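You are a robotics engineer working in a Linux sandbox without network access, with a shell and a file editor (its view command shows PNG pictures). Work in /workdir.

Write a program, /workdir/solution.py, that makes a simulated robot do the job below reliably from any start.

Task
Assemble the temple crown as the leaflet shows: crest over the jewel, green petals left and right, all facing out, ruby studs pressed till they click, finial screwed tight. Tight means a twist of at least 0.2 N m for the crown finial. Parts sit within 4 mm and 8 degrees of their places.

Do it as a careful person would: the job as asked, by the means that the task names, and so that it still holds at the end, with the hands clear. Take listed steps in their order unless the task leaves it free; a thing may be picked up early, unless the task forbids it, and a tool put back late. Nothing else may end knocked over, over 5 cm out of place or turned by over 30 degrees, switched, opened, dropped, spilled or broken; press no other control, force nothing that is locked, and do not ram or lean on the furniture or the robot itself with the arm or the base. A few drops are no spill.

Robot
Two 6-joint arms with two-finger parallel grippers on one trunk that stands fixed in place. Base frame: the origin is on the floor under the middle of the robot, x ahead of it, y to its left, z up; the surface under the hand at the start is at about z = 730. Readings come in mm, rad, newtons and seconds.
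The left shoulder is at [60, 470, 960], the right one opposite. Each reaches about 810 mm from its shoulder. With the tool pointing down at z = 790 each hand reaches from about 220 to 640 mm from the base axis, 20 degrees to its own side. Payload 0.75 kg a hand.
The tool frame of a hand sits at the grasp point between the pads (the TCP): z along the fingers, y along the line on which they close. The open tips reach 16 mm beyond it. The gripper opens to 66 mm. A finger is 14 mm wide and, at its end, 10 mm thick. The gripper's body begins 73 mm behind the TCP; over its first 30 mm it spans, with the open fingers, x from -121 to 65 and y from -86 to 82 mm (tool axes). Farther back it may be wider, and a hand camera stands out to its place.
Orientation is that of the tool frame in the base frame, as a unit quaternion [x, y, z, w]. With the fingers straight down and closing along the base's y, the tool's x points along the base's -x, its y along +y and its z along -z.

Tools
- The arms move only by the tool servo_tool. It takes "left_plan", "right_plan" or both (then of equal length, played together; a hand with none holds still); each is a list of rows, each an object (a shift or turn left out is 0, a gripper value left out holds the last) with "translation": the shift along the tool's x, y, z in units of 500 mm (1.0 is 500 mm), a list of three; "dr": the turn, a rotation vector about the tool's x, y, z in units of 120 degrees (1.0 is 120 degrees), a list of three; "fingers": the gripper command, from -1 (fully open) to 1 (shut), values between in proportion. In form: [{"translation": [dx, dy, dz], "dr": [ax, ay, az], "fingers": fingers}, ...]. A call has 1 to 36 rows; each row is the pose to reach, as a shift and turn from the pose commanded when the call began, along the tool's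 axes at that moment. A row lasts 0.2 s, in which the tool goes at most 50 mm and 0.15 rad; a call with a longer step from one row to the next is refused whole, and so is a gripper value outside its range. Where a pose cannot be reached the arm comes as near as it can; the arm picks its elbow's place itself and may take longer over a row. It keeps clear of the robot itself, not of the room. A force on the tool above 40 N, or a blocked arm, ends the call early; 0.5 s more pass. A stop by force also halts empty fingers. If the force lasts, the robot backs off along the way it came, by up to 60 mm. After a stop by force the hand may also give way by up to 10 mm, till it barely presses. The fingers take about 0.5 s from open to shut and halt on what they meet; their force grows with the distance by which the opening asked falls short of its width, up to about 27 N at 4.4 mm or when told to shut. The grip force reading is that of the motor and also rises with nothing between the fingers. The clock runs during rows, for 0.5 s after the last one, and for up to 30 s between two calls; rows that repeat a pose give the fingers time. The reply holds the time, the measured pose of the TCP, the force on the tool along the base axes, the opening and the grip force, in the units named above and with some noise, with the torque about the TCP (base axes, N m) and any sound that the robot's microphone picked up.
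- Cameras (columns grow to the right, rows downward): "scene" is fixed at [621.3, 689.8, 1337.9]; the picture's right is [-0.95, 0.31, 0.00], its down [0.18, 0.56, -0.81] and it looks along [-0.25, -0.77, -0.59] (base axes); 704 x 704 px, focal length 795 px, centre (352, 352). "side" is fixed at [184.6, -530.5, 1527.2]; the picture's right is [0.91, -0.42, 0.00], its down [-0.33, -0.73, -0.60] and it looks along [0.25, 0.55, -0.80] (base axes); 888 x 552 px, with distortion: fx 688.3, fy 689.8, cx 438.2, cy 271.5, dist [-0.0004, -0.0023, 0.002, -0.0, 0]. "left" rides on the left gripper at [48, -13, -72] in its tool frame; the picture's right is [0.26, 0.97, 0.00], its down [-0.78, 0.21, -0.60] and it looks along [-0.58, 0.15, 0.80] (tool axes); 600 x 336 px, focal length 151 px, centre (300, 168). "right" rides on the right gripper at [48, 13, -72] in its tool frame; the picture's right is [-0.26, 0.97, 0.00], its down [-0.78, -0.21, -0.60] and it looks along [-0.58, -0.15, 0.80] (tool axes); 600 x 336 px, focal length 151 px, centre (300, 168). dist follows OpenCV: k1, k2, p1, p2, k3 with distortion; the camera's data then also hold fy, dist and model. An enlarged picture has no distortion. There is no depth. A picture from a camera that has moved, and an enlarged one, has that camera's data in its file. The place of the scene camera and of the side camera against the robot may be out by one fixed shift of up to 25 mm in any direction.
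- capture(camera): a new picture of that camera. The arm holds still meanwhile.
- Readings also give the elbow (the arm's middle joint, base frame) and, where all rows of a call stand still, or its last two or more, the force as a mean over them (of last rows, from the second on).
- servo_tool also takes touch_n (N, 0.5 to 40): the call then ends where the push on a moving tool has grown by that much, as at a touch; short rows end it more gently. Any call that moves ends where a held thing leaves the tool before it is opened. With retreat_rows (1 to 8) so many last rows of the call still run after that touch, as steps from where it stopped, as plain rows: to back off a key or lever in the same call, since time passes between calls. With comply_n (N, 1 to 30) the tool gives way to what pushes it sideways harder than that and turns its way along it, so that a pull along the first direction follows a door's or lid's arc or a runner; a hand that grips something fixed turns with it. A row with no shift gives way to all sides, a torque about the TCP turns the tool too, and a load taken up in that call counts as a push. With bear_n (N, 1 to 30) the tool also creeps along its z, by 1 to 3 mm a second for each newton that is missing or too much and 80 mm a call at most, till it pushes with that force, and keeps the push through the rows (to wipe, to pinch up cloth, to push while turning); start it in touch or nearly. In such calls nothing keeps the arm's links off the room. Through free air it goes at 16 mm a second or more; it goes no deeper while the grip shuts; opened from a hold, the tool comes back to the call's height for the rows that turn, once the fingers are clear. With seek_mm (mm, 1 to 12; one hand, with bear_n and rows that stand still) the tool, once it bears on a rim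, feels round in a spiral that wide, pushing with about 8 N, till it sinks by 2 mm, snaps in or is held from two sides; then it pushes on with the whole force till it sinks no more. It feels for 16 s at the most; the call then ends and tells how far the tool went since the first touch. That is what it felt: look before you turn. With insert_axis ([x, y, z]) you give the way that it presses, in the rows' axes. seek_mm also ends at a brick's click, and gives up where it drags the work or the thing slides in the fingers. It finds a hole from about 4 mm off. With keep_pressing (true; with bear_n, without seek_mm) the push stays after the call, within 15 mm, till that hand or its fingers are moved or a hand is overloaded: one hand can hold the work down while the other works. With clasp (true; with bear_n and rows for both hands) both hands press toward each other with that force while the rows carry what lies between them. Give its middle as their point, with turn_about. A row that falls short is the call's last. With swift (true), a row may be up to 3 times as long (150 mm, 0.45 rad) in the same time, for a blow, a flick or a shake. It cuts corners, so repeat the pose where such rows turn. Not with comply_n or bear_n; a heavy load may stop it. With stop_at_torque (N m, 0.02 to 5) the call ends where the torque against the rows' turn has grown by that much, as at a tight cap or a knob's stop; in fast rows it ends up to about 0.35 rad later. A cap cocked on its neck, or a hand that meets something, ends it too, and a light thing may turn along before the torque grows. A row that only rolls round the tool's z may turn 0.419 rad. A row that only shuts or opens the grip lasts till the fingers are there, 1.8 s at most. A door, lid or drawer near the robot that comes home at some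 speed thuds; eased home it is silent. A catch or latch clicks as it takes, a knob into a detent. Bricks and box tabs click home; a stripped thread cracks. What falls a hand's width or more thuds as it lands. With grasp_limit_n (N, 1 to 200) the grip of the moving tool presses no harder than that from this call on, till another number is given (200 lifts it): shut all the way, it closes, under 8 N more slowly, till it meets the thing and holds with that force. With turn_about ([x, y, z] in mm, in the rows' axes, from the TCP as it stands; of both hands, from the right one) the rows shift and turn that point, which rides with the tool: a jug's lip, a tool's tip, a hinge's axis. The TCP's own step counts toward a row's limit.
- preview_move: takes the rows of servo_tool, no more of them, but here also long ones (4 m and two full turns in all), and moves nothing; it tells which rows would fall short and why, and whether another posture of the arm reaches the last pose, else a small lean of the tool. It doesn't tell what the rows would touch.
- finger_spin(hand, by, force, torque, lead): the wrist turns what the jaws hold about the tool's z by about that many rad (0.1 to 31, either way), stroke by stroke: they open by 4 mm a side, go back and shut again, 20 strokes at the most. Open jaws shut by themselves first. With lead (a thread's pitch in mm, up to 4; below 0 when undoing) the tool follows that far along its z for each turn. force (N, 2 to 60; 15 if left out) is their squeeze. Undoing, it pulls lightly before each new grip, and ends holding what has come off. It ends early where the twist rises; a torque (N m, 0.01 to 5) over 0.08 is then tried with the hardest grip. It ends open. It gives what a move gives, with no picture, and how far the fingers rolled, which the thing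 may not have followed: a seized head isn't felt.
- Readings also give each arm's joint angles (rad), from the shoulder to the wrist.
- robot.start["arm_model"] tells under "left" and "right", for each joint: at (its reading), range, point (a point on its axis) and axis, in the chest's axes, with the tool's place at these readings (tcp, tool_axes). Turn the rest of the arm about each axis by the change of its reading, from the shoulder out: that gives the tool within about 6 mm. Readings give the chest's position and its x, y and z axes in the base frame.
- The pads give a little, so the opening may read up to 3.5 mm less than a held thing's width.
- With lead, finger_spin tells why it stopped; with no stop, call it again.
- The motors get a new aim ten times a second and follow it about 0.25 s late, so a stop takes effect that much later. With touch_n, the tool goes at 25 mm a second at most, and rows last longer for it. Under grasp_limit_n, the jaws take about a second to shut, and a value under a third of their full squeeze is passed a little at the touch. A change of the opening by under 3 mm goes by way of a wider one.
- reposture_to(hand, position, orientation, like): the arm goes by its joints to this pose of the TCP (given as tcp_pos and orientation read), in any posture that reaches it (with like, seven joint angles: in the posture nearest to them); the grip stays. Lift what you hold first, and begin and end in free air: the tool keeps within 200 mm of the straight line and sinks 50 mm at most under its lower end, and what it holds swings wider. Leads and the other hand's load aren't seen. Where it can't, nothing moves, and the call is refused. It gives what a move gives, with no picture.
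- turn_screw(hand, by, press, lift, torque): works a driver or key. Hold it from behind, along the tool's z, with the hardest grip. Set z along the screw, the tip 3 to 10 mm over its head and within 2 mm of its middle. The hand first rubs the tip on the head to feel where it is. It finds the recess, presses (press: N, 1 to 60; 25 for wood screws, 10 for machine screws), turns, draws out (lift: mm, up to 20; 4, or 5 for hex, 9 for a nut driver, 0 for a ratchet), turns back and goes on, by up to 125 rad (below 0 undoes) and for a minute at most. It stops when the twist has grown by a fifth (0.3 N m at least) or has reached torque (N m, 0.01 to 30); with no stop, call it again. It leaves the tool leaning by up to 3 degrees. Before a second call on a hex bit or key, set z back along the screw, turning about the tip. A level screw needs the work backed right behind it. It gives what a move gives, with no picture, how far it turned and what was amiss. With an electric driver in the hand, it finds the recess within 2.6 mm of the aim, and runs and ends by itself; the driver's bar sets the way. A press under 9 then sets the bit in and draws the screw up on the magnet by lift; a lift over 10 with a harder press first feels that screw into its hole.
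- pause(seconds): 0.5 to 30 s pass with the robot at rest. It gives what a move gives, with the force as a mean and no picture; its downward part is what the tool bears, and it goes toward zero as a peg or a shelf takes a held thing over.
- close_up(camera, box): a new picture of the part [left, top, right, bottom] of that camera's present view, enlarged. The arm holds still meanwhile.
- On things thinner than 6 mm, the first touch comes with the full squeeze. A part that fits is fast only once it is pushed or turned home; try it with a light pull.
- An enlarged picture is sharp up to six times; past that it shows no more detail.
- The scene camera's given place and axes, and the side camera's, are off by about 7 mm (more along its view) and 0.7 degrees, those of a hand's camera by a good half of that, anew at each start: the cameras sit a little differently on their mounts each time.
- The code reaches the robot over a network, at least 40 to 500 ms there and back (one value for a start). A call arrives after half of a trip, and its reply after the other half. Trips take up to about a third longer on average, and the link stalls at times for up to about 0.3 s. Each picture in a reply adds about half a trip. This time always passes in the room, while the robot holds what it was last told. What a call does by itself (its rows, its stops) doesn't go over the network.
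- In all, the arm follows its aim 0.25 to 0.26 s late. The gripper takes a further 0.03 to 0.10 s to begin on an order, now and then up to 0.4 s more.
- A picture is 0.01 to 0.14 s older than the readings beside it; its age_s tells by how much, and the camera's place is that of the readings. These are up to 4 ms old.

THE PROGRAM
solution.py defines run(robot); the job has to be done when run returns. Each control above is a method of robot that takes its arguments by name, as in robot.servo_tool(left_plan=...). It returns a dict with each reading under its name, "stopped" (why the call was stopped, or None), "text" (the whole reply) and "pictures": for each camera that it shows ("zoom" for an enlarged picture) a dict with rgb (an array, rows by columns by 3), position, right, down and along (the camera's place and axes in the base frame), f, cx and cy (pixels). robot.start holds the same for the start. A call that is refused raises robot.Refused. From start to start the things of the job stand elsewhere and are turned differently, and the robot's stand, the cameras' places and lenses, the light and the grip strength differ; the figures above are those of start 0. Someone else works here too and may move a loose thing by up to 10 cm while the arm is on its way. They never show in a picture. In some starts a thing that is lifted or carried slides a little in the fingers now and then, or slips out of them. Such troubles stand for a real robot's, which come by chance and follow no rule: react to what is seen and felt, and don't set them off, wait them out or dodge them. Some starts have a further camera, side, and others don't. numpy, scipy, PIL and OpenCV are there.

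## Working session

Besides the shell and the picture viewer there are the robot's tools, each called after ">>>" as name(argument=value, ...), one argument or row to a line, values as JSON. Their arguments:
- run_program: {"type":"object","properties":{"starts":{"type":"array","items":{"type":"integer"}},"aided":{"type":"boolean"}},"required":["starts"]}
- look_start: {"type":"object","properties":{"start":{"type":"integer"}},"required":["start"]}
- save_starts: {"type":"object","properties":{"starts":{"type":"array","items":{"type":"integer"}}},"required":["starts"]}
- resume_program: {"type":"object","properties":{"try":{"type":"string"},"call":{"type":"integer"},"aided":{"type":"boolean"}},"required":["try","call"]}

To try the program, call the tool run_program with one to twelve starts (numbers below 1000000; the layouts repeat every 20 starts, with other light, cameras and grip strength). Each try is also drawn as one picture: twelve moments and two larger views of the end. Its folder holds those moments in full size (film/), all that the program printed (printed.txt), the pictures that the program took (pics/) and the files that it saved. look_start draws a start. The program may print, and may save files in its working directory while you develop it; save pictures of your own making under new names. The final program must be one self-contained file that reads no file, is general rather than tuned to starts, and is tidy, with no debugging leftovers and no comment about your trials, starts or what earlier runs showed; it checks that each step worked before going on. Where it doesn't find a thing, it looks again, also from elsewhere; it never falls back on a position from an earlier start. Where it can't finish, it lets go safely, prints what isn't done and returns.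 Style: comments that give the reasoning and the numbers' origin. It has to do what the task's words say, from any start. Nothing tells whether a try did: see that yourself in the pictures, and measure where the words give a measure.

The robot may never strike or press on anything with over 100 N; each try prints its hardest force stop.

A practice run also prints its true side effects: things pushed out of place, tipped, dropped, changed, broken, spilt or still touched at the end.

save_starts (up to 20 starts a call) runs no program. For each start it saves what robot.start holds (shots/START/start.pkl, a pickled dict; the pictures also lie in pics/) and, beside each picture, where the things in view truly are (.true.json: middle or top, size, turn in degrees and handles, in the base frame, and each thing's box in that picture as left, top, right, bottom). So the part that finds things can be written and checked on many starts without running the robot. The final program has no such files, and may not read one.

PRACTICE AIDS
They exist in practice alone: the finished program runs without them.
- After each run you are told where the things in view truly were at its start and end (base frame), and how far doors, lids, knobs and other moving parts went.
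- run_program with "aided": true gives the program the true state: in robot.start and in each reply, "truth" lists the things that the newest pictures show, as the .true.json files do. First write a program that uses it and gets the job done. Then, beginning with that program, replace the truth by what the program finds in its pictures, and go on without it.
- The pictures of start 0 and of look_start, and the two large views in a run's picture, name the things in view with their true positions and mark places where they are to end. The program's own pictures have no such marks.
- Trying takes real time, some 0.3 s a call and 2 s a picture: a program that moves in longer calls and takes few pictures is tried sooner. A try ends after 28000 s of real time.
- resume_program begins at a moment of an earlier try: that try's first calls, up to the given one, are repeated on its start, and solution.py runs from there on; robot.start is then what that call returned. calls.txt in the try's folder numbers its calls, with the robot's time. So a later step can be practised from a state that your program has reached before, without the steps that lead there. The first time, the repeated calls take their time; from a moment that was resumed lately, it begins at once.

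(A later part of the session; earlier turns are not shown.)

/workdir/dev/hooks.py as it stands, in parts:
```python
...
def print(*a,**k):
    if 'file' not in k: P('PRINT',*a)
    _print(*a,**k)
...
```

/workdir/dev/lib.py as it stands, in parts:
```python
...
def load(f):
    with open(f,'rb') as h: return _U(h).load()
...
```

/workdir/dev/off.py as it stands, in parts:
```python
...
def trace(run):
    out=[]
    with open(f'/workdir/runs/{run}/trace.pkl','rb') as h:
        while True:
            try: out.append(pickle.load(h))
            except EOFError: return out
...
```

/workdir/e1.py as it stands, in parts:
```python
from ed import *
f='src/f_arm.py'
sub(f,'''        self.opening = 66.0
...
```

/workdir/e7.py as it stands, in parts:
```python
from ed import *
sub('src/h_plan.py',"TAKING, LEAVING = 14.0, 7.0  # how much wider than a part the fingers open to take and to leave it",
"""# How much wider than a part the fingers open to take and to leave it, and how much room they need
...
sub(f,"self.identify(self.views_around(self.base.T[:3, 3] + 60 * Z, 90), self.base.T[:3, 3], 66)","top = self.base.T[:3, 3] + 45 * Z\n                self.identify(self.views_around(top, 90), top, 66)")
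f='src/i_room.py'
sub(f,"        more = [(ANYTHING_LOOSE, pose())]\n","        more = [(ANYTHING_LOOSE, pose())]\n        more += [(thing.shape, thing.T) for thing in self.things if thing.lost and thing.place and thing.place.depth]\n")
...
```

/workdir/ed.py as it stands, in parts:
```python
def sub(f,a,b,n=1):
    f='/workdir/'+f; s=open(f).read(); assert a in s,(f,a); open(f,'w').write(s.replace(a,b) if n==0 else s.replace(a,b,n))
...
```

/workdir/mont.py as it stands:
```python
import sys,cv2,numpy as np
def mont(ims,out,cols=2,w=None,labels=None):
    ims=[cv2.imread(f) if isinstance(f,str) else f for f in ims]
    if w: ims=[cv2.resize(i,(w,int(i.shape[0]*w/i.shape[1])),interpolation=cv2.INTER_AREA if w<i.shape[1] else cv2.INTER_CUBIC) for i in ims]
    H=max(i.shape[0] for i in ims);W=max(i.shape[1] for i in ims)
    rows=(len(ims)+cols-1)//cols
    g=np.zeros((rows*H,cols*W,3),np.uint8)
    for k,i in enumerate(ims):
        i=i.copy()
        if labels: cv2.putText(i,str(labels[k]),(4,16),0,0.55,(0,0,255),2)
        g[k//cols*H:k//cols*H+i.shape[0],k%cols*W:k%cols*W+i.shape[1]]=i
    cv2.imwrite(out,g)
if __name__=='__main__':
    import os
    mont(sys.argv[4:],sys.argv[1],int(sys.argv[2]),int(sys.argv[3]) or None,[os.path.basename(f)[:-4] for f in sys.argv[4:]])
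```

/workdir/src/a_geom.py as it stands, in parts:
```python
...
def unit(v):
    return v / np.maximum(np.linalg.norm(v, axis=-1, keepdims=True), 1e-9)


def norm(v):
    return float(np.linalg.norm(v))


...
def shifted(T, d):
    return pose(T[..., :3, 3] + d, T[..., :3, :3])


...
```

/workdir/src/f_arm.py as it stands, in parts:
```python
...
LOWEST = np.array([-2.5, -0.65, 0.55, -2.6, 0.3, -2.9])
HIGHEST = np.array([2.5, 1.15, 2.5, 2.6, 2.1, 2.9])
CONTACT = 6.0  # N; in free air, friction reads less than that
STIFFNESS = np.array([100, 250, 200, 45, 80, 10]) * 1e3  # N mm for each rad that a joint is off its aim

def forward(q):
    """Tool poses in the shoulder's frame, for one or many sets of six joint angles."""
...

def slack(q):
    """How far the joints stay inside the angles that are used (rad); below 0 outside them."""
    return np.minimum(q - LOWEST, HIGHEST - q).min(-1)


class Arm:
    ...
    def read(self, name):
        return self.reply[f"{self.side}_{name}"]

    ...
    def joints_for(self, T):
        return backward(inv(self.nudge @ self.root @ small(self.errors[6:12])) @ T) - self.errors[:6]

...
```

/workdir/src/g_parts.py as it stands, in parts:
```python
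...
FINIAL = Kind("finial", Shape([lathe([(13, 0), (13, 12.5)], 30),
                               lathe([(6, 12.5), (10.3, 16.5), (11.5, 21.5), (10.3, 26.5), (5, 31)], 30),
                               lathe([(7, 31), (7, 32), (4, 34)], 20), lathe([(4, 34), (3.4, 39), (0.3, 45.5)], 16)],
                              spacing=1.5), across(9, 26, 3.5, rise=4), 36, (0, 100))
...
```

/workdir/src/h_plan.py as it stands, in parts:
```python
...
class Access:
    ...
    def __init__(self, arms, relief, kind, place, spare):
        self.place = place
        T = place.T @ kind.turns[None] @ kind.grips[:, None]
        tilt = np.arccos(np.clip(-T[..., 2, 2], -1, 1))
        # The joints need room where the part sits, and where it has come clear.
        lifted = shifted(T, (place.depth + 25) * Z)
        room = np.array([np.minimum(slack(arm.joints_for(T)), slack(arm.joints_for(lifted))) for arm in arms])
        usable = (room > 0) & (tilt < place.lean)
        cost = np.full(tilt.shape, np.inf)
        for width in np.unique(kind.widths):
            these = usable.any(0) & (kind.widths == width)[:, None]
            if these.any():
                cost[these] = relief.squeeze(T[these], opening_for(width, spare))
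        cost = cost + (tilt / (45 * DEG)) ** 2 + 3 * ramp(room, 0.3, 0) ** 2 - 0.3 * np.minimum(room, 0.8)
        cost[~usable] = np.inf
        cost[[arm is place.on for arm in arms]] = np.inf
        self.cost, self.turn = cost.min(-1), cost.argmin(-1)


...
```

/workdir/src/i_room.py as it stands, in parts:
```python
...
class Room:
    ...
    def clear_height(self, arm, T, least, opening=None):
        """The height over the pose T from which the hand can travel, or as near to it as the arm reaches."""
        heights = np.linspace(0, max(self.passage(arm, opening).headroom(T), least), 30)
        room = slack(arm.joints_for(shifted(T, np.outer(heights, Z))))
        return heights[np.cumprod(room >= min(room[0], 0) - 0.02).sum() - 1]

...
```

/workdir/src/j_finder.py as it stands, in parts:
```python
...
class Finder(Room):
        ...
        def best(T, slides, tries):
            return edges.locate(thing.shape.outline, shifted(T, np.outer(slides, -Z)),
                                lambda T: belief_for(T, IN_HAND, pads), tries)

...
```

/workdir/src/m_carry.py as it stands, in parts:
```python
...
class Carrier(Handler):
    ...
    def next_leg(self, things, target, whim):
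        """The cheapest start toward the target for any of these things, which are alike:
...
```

```bash
cd /workdir; cat > t70.py <<'EOF'
exec(open('/workdir/dev/off.py').read())
np.set_printoptions(precision=2)
for run in sorted(glob.glob('runs/024_start*')):
    log=open(run+'/log.txt').read()
    m=re.search(r'\[(\d+) \d+\] DONE small tier',log)
    if not m: continue
    J=load(f'{run}/ck_{m.group(1)}.pkl')
    place=[p for k,p in J.steps if k is FINIAL][0]
    out=[]
    for arm in J.arms:
        T=place.T@FINIAL.turns[None]@FINIAL.grips[:,None]
        tilt=np.arccos(np.clip(-T[...,2,2],-1,1))
        T=T[tilt<place.lean]
        q=arm.joints_for(T); q2=arm.joints_for(shifted(T,(place.depth+25)*Z))
        i=np.minimum(slack(q),slack(q2)).argmax()
        out.append(f'{arm.side[0]} {slack(q)[i]:.2f} {slack(q2)[i]:.2f} q {q[i,:5]} q2 {q2[i,:5]} err {arm.errors[:5]}')
    print(run[-7:],(-J.arms[0].root[:3,3]+J.arms[0].shoulder).round(0),place.depth); print('   ','\n    '.join(out))
EOF
python3 t70.py 2>&1 | tail -40
```

```text
start60 [374. -46. 745.] 7.0
    l -0.34 -0.34 q [-0.97  1.09  0.21 -0.02  1.85] q2 [-0.97  1.04  0.21 -0.02  1.9 ] err [-0.    0.   -0.01  0.03  0.  ]
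    r 0.17 0.02 q [ 0.93  0.82  0.72 -0.03  1.66] q2 [ 0.93  0.85  0.57 -0.03  1.79] err [-0.   -0.    0.    0.03 -0.06]
start61 [334.  38. 745.] 7.0
    l 0.52 0.43 q [-0.99  0.63  1.07 -0.05  1.42] q2 [-0.99  0.62  0.98 -0.05  1.52] err [-0.01 -0.01 -0.    0.06  0.03]
    r 0.03 -0.24 q [1.02 0.89 0.58 0.06 1.7 ] q2 [1.02 0.98 0.31 0.06 1.88] err [ 0.01  0.01 -0.   -0.05 -0.03]
start62 [380. -44. 745.] 7.0
    l -0.35 -0.35 q [-0.99  1.1   0.2   0.03  1.86] q2 [-0.99  1.05  0.2   0.03  1.9 ] err [ 0.   -0.   -0.   -0.02 -0.01]
    r 0.24 0.11 q [ 0.93  0.78  0.79 -0.01  1.57] q2 [ 0.93  0.8   0.66 -0.01  1.69] err [-0.    0.01 -0.    0.01 -0.  ]
start64 [399. -17. 745.] 7.0
    l -0.35 -0.35 q [-0.97  1.1   0.2  -0.02  1.84] q2 [-0.97  1.05  0.2  -0.02  1.89] err [-0.   -0.   -0.    0.02 -0.  ]
    r 0.16 0.00 q [0.91 0.82 0.71 0.01 1.66] q2 [0.91 0.85 0.55 0.01 1.79] err [ 0.01  0.   -0.01 -0.01 -0.05]
start65 [352. -88. 745.] 7.0
    l -0.34 -0.34 q [-1.1   1.1   0.21  0.02  1.84] q2 [-1.1   1.06  0.21  0.02  1.89] err [ 0.01 -0.   -0.01 -0.01 -0.  ]
    r 0.67 0.68 q [ 0.96  0.48  1.32 -0.02  1.32] q2 [ 0.96  0.46  1.25 -0.02  1.42] err [ 0.   -0.    0.    0.02  0.02]
start68 [391. -23. 745.] 7.0
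    l -0.36 -0.36 q [-0.98  1.1   0.19 -0.01  1.87] q2 [-0.98  1.05  0.19 -0.01  1.92] err [ 0.    0.    0.    0.01 -0.02]
    r 0.26 0.13 q [0.89 0.77 0.81 0.09 1.59] q2 [0.89 0.78 0.68 0.09 1.71] err [ 0.02  0.01 -0.01 -0.09 -0.02]
start70 [342. -92. 745.] 7.0
    l -0.35 -0.35 q [-1.1   1.11  0.2   0.03  1.85] q2 [-1.1   1.06  0.2   0.03  1.9 ] err [ 0.    0.   -0.   -0.03 -0.01]
    r 0.68 0.65 q [0.92 0.47 1.32 0.06 1.36] q2 [0.92 0.45 1.25 0.06 1.45] err [ 0.    0.01 -0.   -0.05 -0.02]
start72 [399. -87. 745.] 7.0
    l -0.36 -0.36 q [-1.04  1.11  0.19  0.02  1.81] q2 [-1.04  1.07  0.19  0.02  1.86] err [-0.    0.    0.01 -0.02  0.02]
    r 0.55 0.49 q [ 0.87  0.6   1.12 -0.01  1.43] q2 [ 0.87  0.59  1.04 -0.01  1.52] err [-0.01  0.    0.    0.02 -0.01]
start74 [389.  29. 745.] 7.0
    l 0.17 0.02 q [-0.94  0.82  0.72  0.04  1.62] q2 [-0.94  0.85  0.57  0.04  1.74] err [ 0.   -0.   -0.   -0.03 -0.01]
    r -0.36 -0.36 q [ 0.99  1.09  0.19 -0.01  1.85] q2 [ 0.98  1.04  0.19 -0.01  1.9 ] err [-0.01  0.01  0.01  0.03 -0.  ]
start75 [388. -15. 745.] 7.0
    l -0.35 -0.35 q [-0.96  1.1   0.2  -0.02  1.88] q2 [-0.96  1.05  0.2  -0.02  1.93] err [-0.    0.01 -0.    0.02 -0.04]
    r 0.27 0.15 q [0.93 0.76 0.82 0.03 1.52] q2 [0.93 0.77 0.7  0.03 1.64] err [ 0.    0.01 -0.01 -0.02  0.04]
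start78 [350. -64. 745.] 7.0
    l -0.35 -0.35 q [-1.1   1.1   0.2  -0.01  1.84] q2 [-1.1   1.06  0.2  -0.01  1.89] err [ 0.    0.   -0.01  0.    0.  ]
    r 0.69 0.67 q [0.92 0.46 1.35 0.05 1.34] q2 [0.92 0.44 1.28 0.05 1.43] err [ 0.01  0.   -0.01 -0.04 -0.  ]
start79 [399. -31. 745.] 7.0
    l -0.35 -0.35 q [-0.97  1.09  0.2  -0.03  1.86] q2 [-0.97  1.04  0.2  -0.03  1.91] err [-0.    0.01  0.    0.03 -0.01]
    r 0.26 0.14 q [0.9  0.77 0.81 0.07 1.57] q2 [0.9  0.78 0.69 0.07 1.68] err [ 0.01  0.   -0.   -0.06 -0.01]
```

```bash
cd /workdir; cat > t71.py <<'EOF'
exec(open('/workdir/dev/off.py').read())
np.set_printoptions(precision=3)
for run in ('024_start64','024_start74','024_start60'):
    tr=trace(run); print(run)
    for t in tr:
        if t['aims'][:,2].min()<0.6 : print(t['n'],t['side'][0],t['by'],'aim',t['aims'][-1][2].round(3),'min',t['aims'][:,2].min().round(3),'goal',t['goal'][2].round(3),'q',t['q'][2].round(3),'miss',(forward(t['q'])[:3,3]-forward(t['goal'])[:3,3]).round(1),t['ok'],t['F'])
EOF
python3 t71.py 2>&1 | tail -70 | cut -c1-200
```

```text
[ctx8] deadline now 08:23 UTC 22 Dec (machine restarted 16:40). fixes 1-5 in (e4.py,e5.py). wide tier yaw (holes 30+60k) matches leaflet
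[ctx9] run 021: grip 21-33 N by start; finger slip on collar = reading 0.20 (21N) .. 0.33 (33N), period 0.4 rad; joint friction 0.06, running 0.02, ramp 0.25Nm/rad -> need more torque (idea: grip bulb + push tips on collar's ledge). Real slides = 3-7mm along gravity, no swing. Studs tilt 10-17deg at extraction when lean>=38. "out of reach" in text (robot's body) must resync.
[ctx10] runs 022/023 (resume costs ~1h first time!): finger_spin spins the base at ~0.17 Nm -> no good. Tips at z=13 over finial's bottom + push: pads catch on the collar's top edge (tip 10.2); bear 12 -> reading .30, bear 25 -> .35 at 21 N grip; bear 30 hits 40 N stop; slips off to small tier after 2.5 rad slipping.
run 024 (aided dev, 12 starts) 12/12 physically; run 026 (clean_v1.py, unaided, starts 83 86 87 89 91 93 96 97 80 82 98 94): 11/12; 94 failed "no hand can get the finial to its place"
024_start64
505 r ['follow', 'swing', 'travel'] aim 0.587 min 0.536 goal 0.591 q 0.552 miss [-0.9  0.8 -1. ] True [1.3 0.9 1.6]
521 r ['follow', 'glide', 'lift'] aim 0.576 min 0.576 goal 0.565 q 0.551 miss [ 0.5 -1.4 -1. ] True [ 0.2  0.  -2.4]
649 l ['follow', 'glide', 'lift'] aim 0.559 min 0.559 goal 0.543 q 0.534 miss [-0.3 -0.5  0.4] True [-0.2 -0.1 -2.7]
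653 l ['follow', 'swing', 'travel'] aim 1.949 min 0.59 goal 1.921 q 1.934 miss [-0.3  0.5  4.5] True [ 2.8 -4.  -1.6]
829 r ['follow', 'swing', 'travel'] aim 0.529 min 0.529 goal 0.536 q 0.54 miss [-2.   0.7 -3.2] True [-5.2 -7.2 -1.7]
831 r ['steer', 'descend', 'g'] aim 0.563 min 0.563 goal 0.594 q 0.557 miss [0.8 0.9 0.9] True [-0.1  0.9  1.3]
835 r ['steer', 'descend', 'g'] aim 0.624 min 0.593 goal 0.63 q 0.605 miss [0.4 0.7 0.7] True [6.5 7.9 0.2]
864 r ['follow', 'glide', 'lift'] aim 0.55 min 0.55 goal 0.552 q 0.56 miss [ 0.3 -1.3 -1.8] True [-6.8 -8.8 -1.7]
887 r ['follow', 'glide', 'lift'] aim 0.59 min 0.59 goal 0.596 q 0.598 miss [ 0.  -0.  -4.1] True [-5.  -7.3 -2.6]
907 r ['follow', 'glide', 'lift'] aim 0.577 min 0.577 goal 0.622 q 0.594 miss [-0.4 -0.6 -2. ] True [-7.7 -8.2 -3.2]
1003 r ['follow', 'glide', 'lift'] aim 0.59 min 0.59 goal 0.637 q 0.604 miss [-0.8 -0.2 -1.1] True [-5.6 -8.4 -3.1]
1095 r ['follow', 'glide', 'lift'] aim 0.483 min 0.483 goal 0.485 q 0.518 miss [-0.2 -0.8 -4.8] True [-6.6 -9.3 -3.3]
1096 r ['follow', 'swing', 'travel'] aim 0.714 min 0.497 goal 0.704 q 0.739 miss [-2.7  1.1 -5.8] True [1.8 1.  2.2]
024_start74
915 l ['follow', 'swing', 'travel'] aim 0.528 min 0.528 goal 0.531 q 0.537 miss [-0.2  0.6 -4.7] True [-5.4  9.  -1.6]
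917 l ['steer', 'descend', 'g'] aim 0.585 min 0.585 goal 0.59 q 0.585 miss [-1.7 -0.9 -0.1] True [ 6.1 -8.8  0.5]
921 l ['follow', 'glide', 'lift'] aim 0.521 min 0.521 goal 0.538 q 0.533 miss [-1.1 -0.1 -0.9] True [-5.9  8.3 -2.2]
922 l ['follow', 'swing', 'travel'] aim 0.687 min 0.541 goal 0.693 q 0.69 miss [-1.6 -0.6  2.8] True [ 7.7 -6.3  2.5]
926 l ['follow', 'swing', 'travel'] aim 0.517 min 0.517 goal 0.534 q 0.507 miss [0.1 0.2 0.2] True [-4.5  7.  -1.9]
928 l ['steer', 'descend', 'g'] aim 0.58 min 0.58 goal 0.57 q 0.555 miss [ 0.2 -0.5  0.2] True [  7.  -10.8   1.5]
960 l ['follow', 'glide', 'lift'] aim 0.52 min 0.52 goal 0.511 q 0.502 miss [ 0.3  0.2 -0.3] True [-6.3  8.5 -2. ]
961 l ['steer', 'descend', 'g'] aim 0.634 min 0.577 goal 0.653 q 0.611 miss [-1.6 -2.2  1.6] True [  7.  -10.3   1.9]
987 l ['follow', 'glide', 'lift'] aim 0.57 min 0.57 goal 0.602 q 0.58 miss [-1.5 -0.5 -2.2] True [-5.9  8.  -2. ]
1047 l ['follow', 'glide', 'lift'] aim 0.597 min 0.597 goal 0.624 q 0.6 miss [ 0.6  0.5 -0.9] True [-5.   6.6 -0.6]
1075 l ['follow', 'glide', 'lift'] aim 0.585 min 0.585 goal 0.612 q 0.59 miss [ 0.2  0.8 -0.6] True [-6.3  8.4 -1. ]
1156 l ['follow', 'glide', 'lift'] aim 0.535 min 0.535 goal 0.518 q 0.509 miss [ 1.5 -1.7 -4.5] True [-5.5  8.2 -1.7]
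1157 l ['follow', 'swing', 'travel'] aim 1.829 min 0.568 goal 1.8 q 1.835 miss [  1.1  -1.2 -10.7] True [1.  3.8 3.9]
1207 r ['follow', 'swing', 'travel'] aim 0.594 min 0.594 goal 0.599 q 0.604 miss [ 0.9 -1.2 -3.7] True [-8.1 -8.1 -1.9]
024_start60
497 r ['follow', 'swing', 'travel'] aim 0.86 min 0.589 goal 0.813 q 0.828 miss [-1.6 -1.4 -6.4] True [1.8 2.  2.2]
626 l ['follow', 'swing', 'travel'] aim 0.56 min 0.56 goal 0.532 q 0.558 miss [-2.3  0.5 -0.2] True [-4.   5.1  0.6]
628 l ['steer', 'descend', 'g'] aim 0.573 min 0.566 goal 0.563 q 0.561 miss [-0.4 -0.6 -0.1] True [-1.2  1.3  1.8]
629 l ['steer', 'descend', 'g'] aim 0.553 min 0.553 goal 0.58 q 0.549 miss [-0.9 -0.   0.2] True [-8.2  8.3  0.9]
631 l ['steer', 'descend', 'g'] aim 0.591 min 0.591 goal 0.597 q 0.557 miss [ 0.3 -0.5  0.2] True [-1.   1.5  1.8]
642 l ['follow', 'glide', 'lift'] aim 0.569 min 0.569 goal 0.584 q 0.539 miss [ 1.3 -0.7  4.9] True [-0.6  2.4 -2.8]
643 l ['follow', 'glide', 'lift'] aim 0.562 min 0.562 goal 0.576 q 0.526 miss [ 1.1 -0.6  4.3] True [-0.6  1.2 -3. ]
644 l ['follow', 'glide', 'lift'] aim 0.547 min 0.547 goal 0.561 q 0.512 miss [ 0.9 -0.5  2.3] True [ 0.5 -0.2 -2.7]
646 l ['follow', 'swing', 'travel'] aim 1.047 min 0.573 goal 1.049 q 1.035 miss [-2.1 -4.1  2.9] True [ 7.6 -6.7 -2.9]
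837 r ['follow', 'swing', 'travel'] aim 0.592 min 0.592 goal 0.586 q 0.599 miss [-0.9 -0.7  3.5] True [ -4.  -10.5   0.2]
840 r ['steer', 'descend', 'g'] aim 0.489 min 0.489 goal 0.473 q 0.483 miss [1.  0.1 0.7] True [-4.7 -9.2 -0.7]
841 r ['steer', 'descend', 'g'] aim 0.489 min 0.489 goal 0.488 q 0.486 miss [ 1.4  0.6 -0.5] True [-1.7 -4.5  1.6]
842 r ['steer', 'descend', 'g'] aim 0.489 min 0.489 goal 0.497 q 0.466 miss [ 0.3  0.4 -0.7] True [-4.5 -9.1  0.5]
844 r ['steer', 'descend', 'g'] aim 0.535 min 0.512 goal 0.526 q 0.521 miss [ 0.3 -0.9 -0.3] True [1.1 1.  0.9]
845 r ['steer', 'descend', 'g'] aim 0.541 min 0.541 goal 0.529 q 0.521 miss [-0.2 -2.1 -0.2] True [-1.9 -6.1  0.7]
846 r ['steer', 'descend', 'g'] aim 0.55 min 0.55 goal 0.529 q 0.531 miss [ 0.7  0.5 -1.7] True [-0.5 -0.3  1.1]
847 r ['follow', 'grip', 'g'] aim 0.55 min 0.55 goal 0.529 q 0.524 miss [-0.3  0.7 -1. ] True [ 1.2  2.1 -3.4]
848 r ['follow', 'glide', 'lift'] aim 0.534 min 0.534 goal 0.525 q 0.507 miss [0.6 2.5 2. ] True [ 1.2  2.7 -3. ]
849 r ['follow', 'glide', 'lift'] aim 0.518 min 0.518 goal 0.51 q 0.517 miss [0.3 2.1 2.4] True [ 2.2  3.8 -3.2]
851 r ['follow', 'swing', 'travel'] aim 0.539 min 0.531 goal 0.531 q 0.511 miss [-0.6  3.8 -5.2] True [-2.  -2.5 -2.5]
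883 r ['follow', 'glide', 'lift'] aim 0.589 min 0.589 goal 0.553 q 0.566 miss [ 0.2  0.5 -5.8] True [-5.8 -9.  -2.1]
924 r ['follow', 'glide', 'lift'] aim 0.585 min 0.585 goal 0.599 q 0.547 miss [ 0.8  0.2 -2. ] True [-4.7 -6.9 -1.6]
1060 r ['follow', 'glide', 'lift'] aim 0.557 min 0.557 goal 0.563 q 0.538 miss [ 0.3  0.5 -1.8] True [-6.2 -9.2 -2.3]
1061 r ['follow', 'swing', 'travel'] aim 0.693 min 0.544 goal 0.688 q 0.66 miss [-0.9  3.5 -1. ] True [-1.7 -1.2  1. ]
1090 r ['follow', 'glide', 'lift'] aim 0.589 min 0.589 goal 0.552 q 0.566 miss [  1.9  -0.5 -10.2] True [-8.5 -3.6 -2. ]
1103 r ['follow', 'glide', 'lift'] aim 0.595 min 0.595 goal 0.61 q 0.563 miss [ 1.   0.7 -3.3] True [-9.  -3.6 -3.5]
1104 r ['follow', 'swing', 'travel'] aim 0.694 min 0.592 goal 0.697 q 0.661 miss [ 1.2 -1.3  0.9] True [-0.7 -1.2 -2.2]
```

```bash
cd /workdir; wc -l runs/026_start82/calls.txt; head -c 1500 runs/026_start82/calls.txt; echo; grep -n -i "stop\|refus\|block\|reach" runs/026_start*/calls.txt | cut -c1-260 | head -30; ls runs/026_start82/pics | wc -l; ls runs/026_start82/pics | head
```

```text
1338 runs/026_start82/calls.txt
1 0.1 s capture
2 7.3 s servo_tool
3 11.3 s servo_tool
4 11.4 s close_up
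5 12.5 s close_up
6 14.7 s servo_tool
7 14.8 s close_up
8 15.2 s close_up
9 21.6 s servo_tool
10 21.6 s close_up
11 22.0 s close_up
12 27.6 s servo_tool
13 27.7 s close_up
14 28.0 s close_up
15 36.1 s servo_tool
16 37.1 s servo_tool
17 37.2 s close_up
18 37.7 s close_up
19 45.7 s servo_tool
20 47.2 s servo_tool
21 50.7 s servo_tool
22 50.7 s close_up
23 51.8 s close_up
24 56.4 s servo_tool
25 56.4 s close_up
26 57.0 s close_up
27 60.8 s servo_tool
28 60.8 s close_up
29 61.4 s close_up
30 65.1 s servo_tool
31 65.1 s close_up
32 65.6 s close_up
33 73.4 s servo_tool
34 73.5 s close_up
35 73.9 s close_up
36 79.8 s servo_tool
37 79.9 s close_up
38 80.3 s close_up
39 80.5 s close_up
40 81.0 s close_up
41 85.1 s servo_tool
42 85.2 s close_up
43 88.1 s servo_tool
44 88.2 s close_up
45 91.1 s servo_tool
46 91.2 s close_up
47 93.8 s servo_tool
48 93.9 s close_up
49 97.9 s servo_tool
50 105.8 s servo_tool
51 108.1 s servo_tool
52 108.2 s close_up
53 116.4 s servo_tool
54 121.6 s servo_tool
55 121.6 s close_up
56 127.9 s servo_tool
57 128.0 s close_up
58 128.1 s close_up
59 145.1 s servo_tool
60 145.1 s close_up
61 147.1 s servo_tool
62 147.2 s close_up
63 147.3 s close_up
64 147.4 s close_up
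65 165.2 s servo_tool
66 165.3 s close_up
67 167.0 s servo_tool
68 167.1 s close_up
69 167.2 s close_up
70 179.2 s servo_tool
71 179.3 s close_up
72 183.3 s servo_tool
73 183.4 s close_up
74 183.5 s close_up
75 194.5 s servo_to
608
000_left.json
000_left.png
000_right.json
000_right.png
000_scene.json
000_scene.png
000_side.json
000_side.png
001_scene.json
001_scene.png
```

View /workdir/runs/026_start82/film.png

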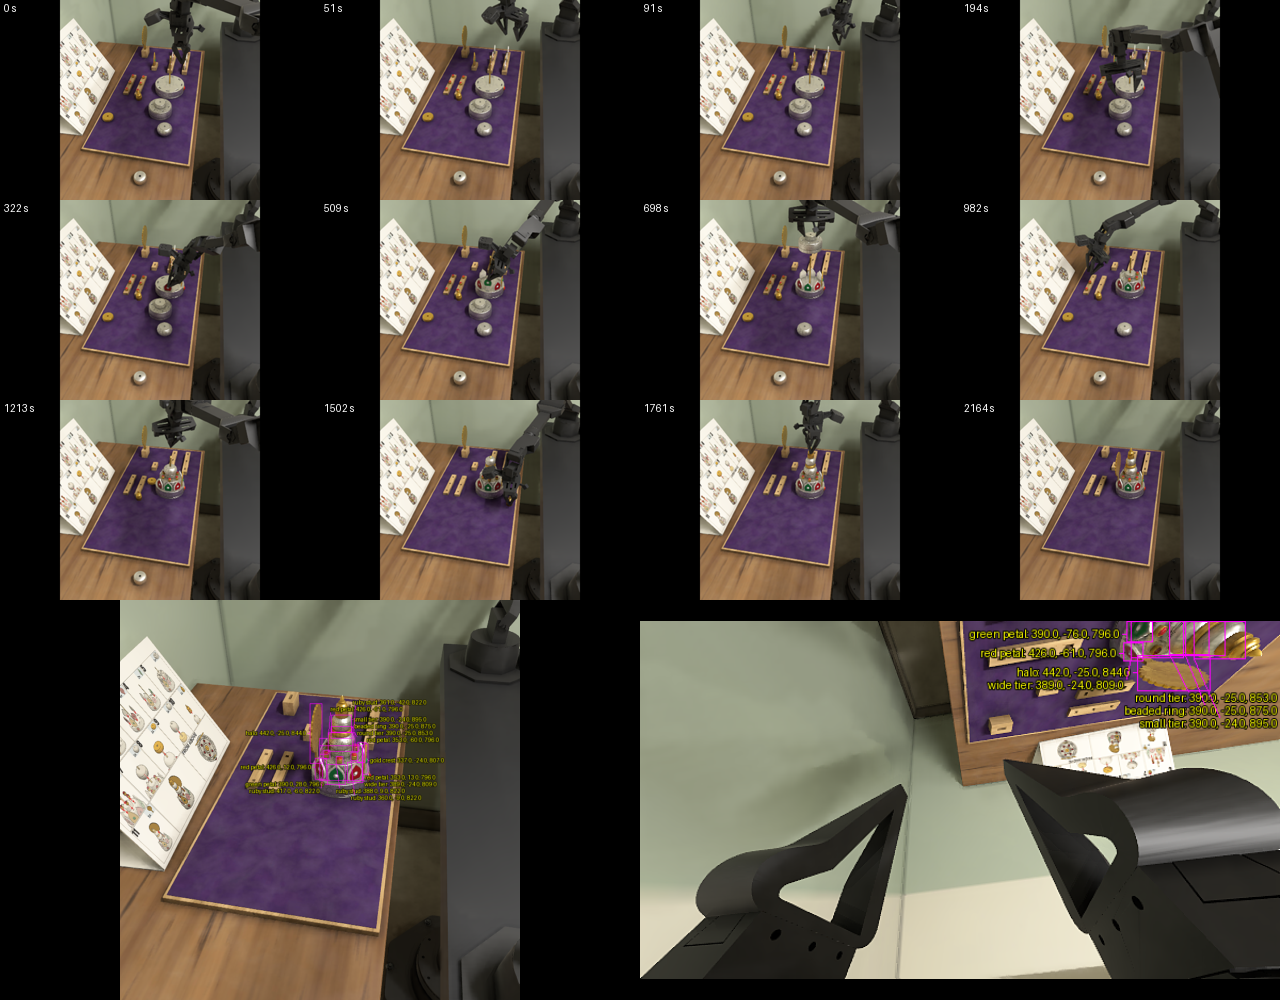

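```bash
cd /workdir; grep -h "PRINT Trouble" runs/02[0-5]_*/log.txt | sed 's/.*PRINT //' | sort | uniq -c | sort -rn | head -30; cat runs/026_*/printed.txt | grep Trouble | sort | uniq -c; cat > t72.py <<'EOF'
exec(open('/workdir/dev/off.py').read())
np.set_printoptions(precision=2)
for run,n in (('024_start74',869),('024_start64',None),('024_start60',None)):
    log=open(f'runs/{run}/log.txt').read()
    n=re.search(r'\[(\d+) \d+\] DONE small tier',log).group(1)
    J=load(f'runs/{run}/ck_{n}.pkl'); J.chosen=lambda b:setattr(J,'best',b)
    place=[p for k,p in J.steps if k is FINIAL][0]
    fin=[t for t in J.things if t.kind is FINIAL]
    arm=min(J.arms,key=lambda a:norm(a.root[:2,3]))
    away=unit(-arm.root[:3,3]*[1,1,0]); T0=J.base.T.copy()
    for d in (0,2,3.6,6,9,12,15,18):
        J.base.place.seat=shifted(T0,d*away)
        try:
            r=J.next_leg(fin,place,0); 
            T=place.T@FINIAL.grips[24]; T=max(place.T@FINIAL.turns@FINIAL.grips[24],key=lambda T:slack(arm.joints_for(T)))
            h=J.clear_height(arm,T,42)
            print(run,d,'cost',round(J.best[0],1),r[1].side,'target' if r[4] is place else r[4].T[:3,3] if isinstance(r[4],Place) else 'offer','hover',round(h),'elbow',arm.joints_for(T)[2].round(2),arm.joints_for(shifted(T,h*Z))[2].round(2))
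        except Trouble as e: print(run,d,e)
EOF
python3 t72.py 2>&1 | tail -40
```

```text
     10 Trouble with the ruby stud: the ruby stud doesn't click.
      6 Trouble with the halo: no hand can get the halo to its place.
      5 Trouble with the ruby stud: the ruby stud sits askew in the fingers.
      5 Trouble with the ruby stud: the base is nowhere to be seen.
      5 Trouble with the red petal: the red petal doesn't go in.
      5 Trouble with the finial: the finial is on the spindle, but not tight.
      5 Trouble with the finial: the finial doesn't come tight on its seat.
      5 Trouble with the finial: the base is nowhere to be seen.
      3 Trouble with the ruby stud: the base isn't where it was.
      3 Trouble with the finial: the right hand doesn't get to its grip.
      2 Trouble with the small tier: the small tier isn't where it should be.
      2 Trouble with the round tier: the round tier has slipped out of the fingers.
      2 Trouble with the finial: the finial isn't where it should be.
      2 Trouble with the finial: the base isn't where it was.
      2 Trouble with the beaded ring: the beaded ring isn't where it should be.
      2 Trouble in leaving: the red petal doesn't go in.
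      1 Trouble with the wide tier: the wide tier isn't where it should be.
      1 Trouble with the wide tier: the wide tier has slipped out of the fingers.
      1 Trouble with the small tier: the base isn't where it was.
      1 Trouble with the ruby stud: the ruby stud is nowhere to be seen.
      1 Trouble with the ruby stud: the ruby stud hasn't stayed in its place.
      1 Trouble with the ruby stud: the right hand was stopped on its way down.
      1 Trouble with the ruby stud: the right hand doesn't get to its grip.
      1 Trouble with the ruby stud: something is in the way of the left hand.
      1 Trouble with the round tier: the left arm was stopped on its way.
      1 Trouble with the red petal: the red petal sits askew in the fingers.
      1 Trouble with the halo: the right hand doesn't get to its grip.
      1 Trouble with the halo: the halo hasn't stayed in its place.
      1 Trouble with the finial: the finial has come off the spindle.
      1 Trouble with the finial: the finial doesn't turn with the fingers.
      1 Trouble with the beaded ring: the beaded ring has slipped out of the fingers.
      1 Trouble with the beaded ring: the left arm was stopped on its way.
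      6 Trouble with the finial: no hand can get the finial to its place.
      1 Trouble with the finial: the finial isn't where it should be.
      1 Trouble with the green petal: the green petal doesn't go down to its seat.
      1 Trouble with the small tier: the small tier isn't where it should be.
024_start74 0 cost 9.0 left [ -4. 170.   0.] hover 38 elbow 0.72 0.53
024_start74 2 no hand can get the finial to its place
024_start74 3.6 no hand can get the finial to its place
024_start74 6 no hand can get the finial to its place
024_start74 9 no hand can get the finial to its place
024_start74 12 no hand can get the finial to its place
024_start74 15 no hand can get the finial to its place
024_start74 18 no hand can get the finial to its place
024_start64 0 cost 10.6 left [-94. -80.   0.] hover 35 elbow 0.71 0.53
024_start64 2 no hand can get the finial to its place
024_start64 3.6 no hand can get the finial to its place
024_start64 6 no hand can get the finial to its place
024_start64 9 no hand can get the finial to its place
024_start64 12 no hand can get the finial to its place
024_start64 15 no hand can get the finial to its place
024_start64 18 no hand can get the finial to its place
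024_start60 0 cost 11.9 left [-94.  90.   0.] hover 38 elbow 0.72 0.53
024_start60 2 no hand can get the finial to its place
024_start60 3.6 no hand can get the finial to its place
024_start60 6 no hand can get the finial to its place
024_start60 9 no hand can get the finial to its place
024_start60 12 no hand can get the finial to its place
024_start60 15 no hand can get the finial to its place
024_start60 18 no hand can get the finial to its place
```

```bash
cd /workdir; cp -r src src_ctx12a; cat ed.py; cat > e8.py <<'EOF'
from ed import *
sub('src/f_arm.py','''HIGHEST = np.array([2.5, 1.15, 2.5, 2.6, 2.1, 2.9])
''','''HIGHEST = np.array([2.5, 1.15, 2.5, 2.6, 2.1, 2.9])
STRETCH = np.array([0, 0, 0.1, 0, 0, 0])  # where nothing else serves, the elbow may be so much straighter
''')
sub('src/f_arm.py','''def slack(q):
    """How far the joints stay inside the angles that are used (rad); below 0 outside them."""
    return np.minimum(q - LOWEST, HIGHEST - q).min(-1)
''','''def slack(q, stretched=False):
    """How far the joints stay inside the angles that are used (rad); below 0 outside them."""
    return np.minimum(q - LOWEST + stretched * STRETCH, HIGHEST - q).min(-1)
''')
sub('src/h_plan.py','''        # The joints need room where the part sits, and where it has come clear.
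        lifted = shifted(T, (place.depth + 25) * Z)
        room = np.array([np.minimum(slack(arm.joints_for(T)), slack(arm.joints_for(lifted))) for arm in arms])
        usable = (room > 0) & (tilt < place.lean)
''','''        # The joints need room where the part sits, and where it has come clear: by 25 mm, or by 12 at a stretch.
        seated, just_clear, clear = (np.array([arm.joints_for(shifted(T, height * Z)) for arm in arms])
                                     for height in (0, place.depth + 12, place.depth + 25))
        room = np.minimum(slack(seated), slack(clear))
        usable = (np.minimum(slack(seated, True), slack(just_clear, True)) > 0) & (tilt < place.lean)
''')
sub('src/h_plan.py','''        cost[~usable] = np.inf
''','''        cost[room < 0] += 10  # dearer than putting the part down on the way for a better grip
        cost[~usable] = np.inf
''')
sub('src/i_room.py','''        room = slack(arm.joints_for(shifted(T, np.outer(heights, Z))))
''','''        room = slack(arm.joints_for(shifted(T, np.outer(heights, Z))), heights[:, None] < least - 10)
''')
EOF
python3 e8.py; python3 t72.py 2>&1 | tail -40
```

```text
def sub(f,a,b,n=1):
    f='/workdir/'+f; s=open(f).read(); assert a in s,(f,a); open(f,'w').write(s.replace(a,b) if n==0 else s.replace(a,b,n))
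def between(f,a,b,new):
    """replaces from the start of a up to (not including) b; b=None: to the end"""
    f='/workdir/'+f; s=open(f).read(); i=s.index(a); j=len(s) if b is None else s.index(b,i+1); open(f,'w').write(s[:i]+new+s[j:])
024_start74 0 cost 9.0 left [ -4. 170.   0.] hover 38 elbow 0.72 0.53
024_start74 2 cost 19.4 left [-44. 120.   0.] hover 32 elbow 0.7 0.53
024_start74 3.6 cost 19.4 left [-44. 120.   0.] hover 32 elbow 0.67 0.5
024_start74 6 cost 19.4 left [-64. 130.   0.] hover 32 elbow 0.64 0.45
024_start74 9 cost 19.4 left [-94. 100.   0.] hover 25 elbow 0.6 0.44
024_start74 12 no hand can get the finial to its place
024_start74 15 no hand can get the finial to its place
024_start74 18 no hand can get the finial to its place
024_start64 0 cost 10.6 left [-94. -80.   0.] hover 35 elbow 0.71 0.53
024_start64 2 cost 22.2 left [ -94. -100.    0.] hover 32 elbow 0.68 0.52
024_start64 3.6 cost 20.2 left [-94.  70.   0.] hover 32 elbow 0.66 0.48
024_start64 6 cost 21.4 left [-84. -90.   0.] hover 30 elbow 0.63 0.44
024_start64 9 cost 21.7 left [-64. -90.   0.] hover 22 elbow 0.58 0.43
024_start64 12 no hand can get the finial to its place
024_start64 15 no hand can get the finial to its place
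024_start64 18 no hand can get the finial to its place
024_start60 0 cost 11.9 left [-94.  90.   0.] hover 38 elbow 0.72 0.53
024_start60 2 cost 21.2 left [-94.  80.   0.] hover 32 elbow 0.69 0.53
024_start60 3.6 cost 25.4 left [-84. -50.   0.] hover 32 elbow 0.67 0.5
024_start60 6 cost 25.3 left [-74.  70.   0.] hover 32 elbow 0.64 0.45
024_start60 9 cost 26.2 left [-94. -90.   0.] hover 25 elbow 0.59 0.44
024_start60 12 no hand can get the finial to its place
024_start60 15 no hand can get the finial to its place
024_start60 18 no hand can get the finial to its place
```

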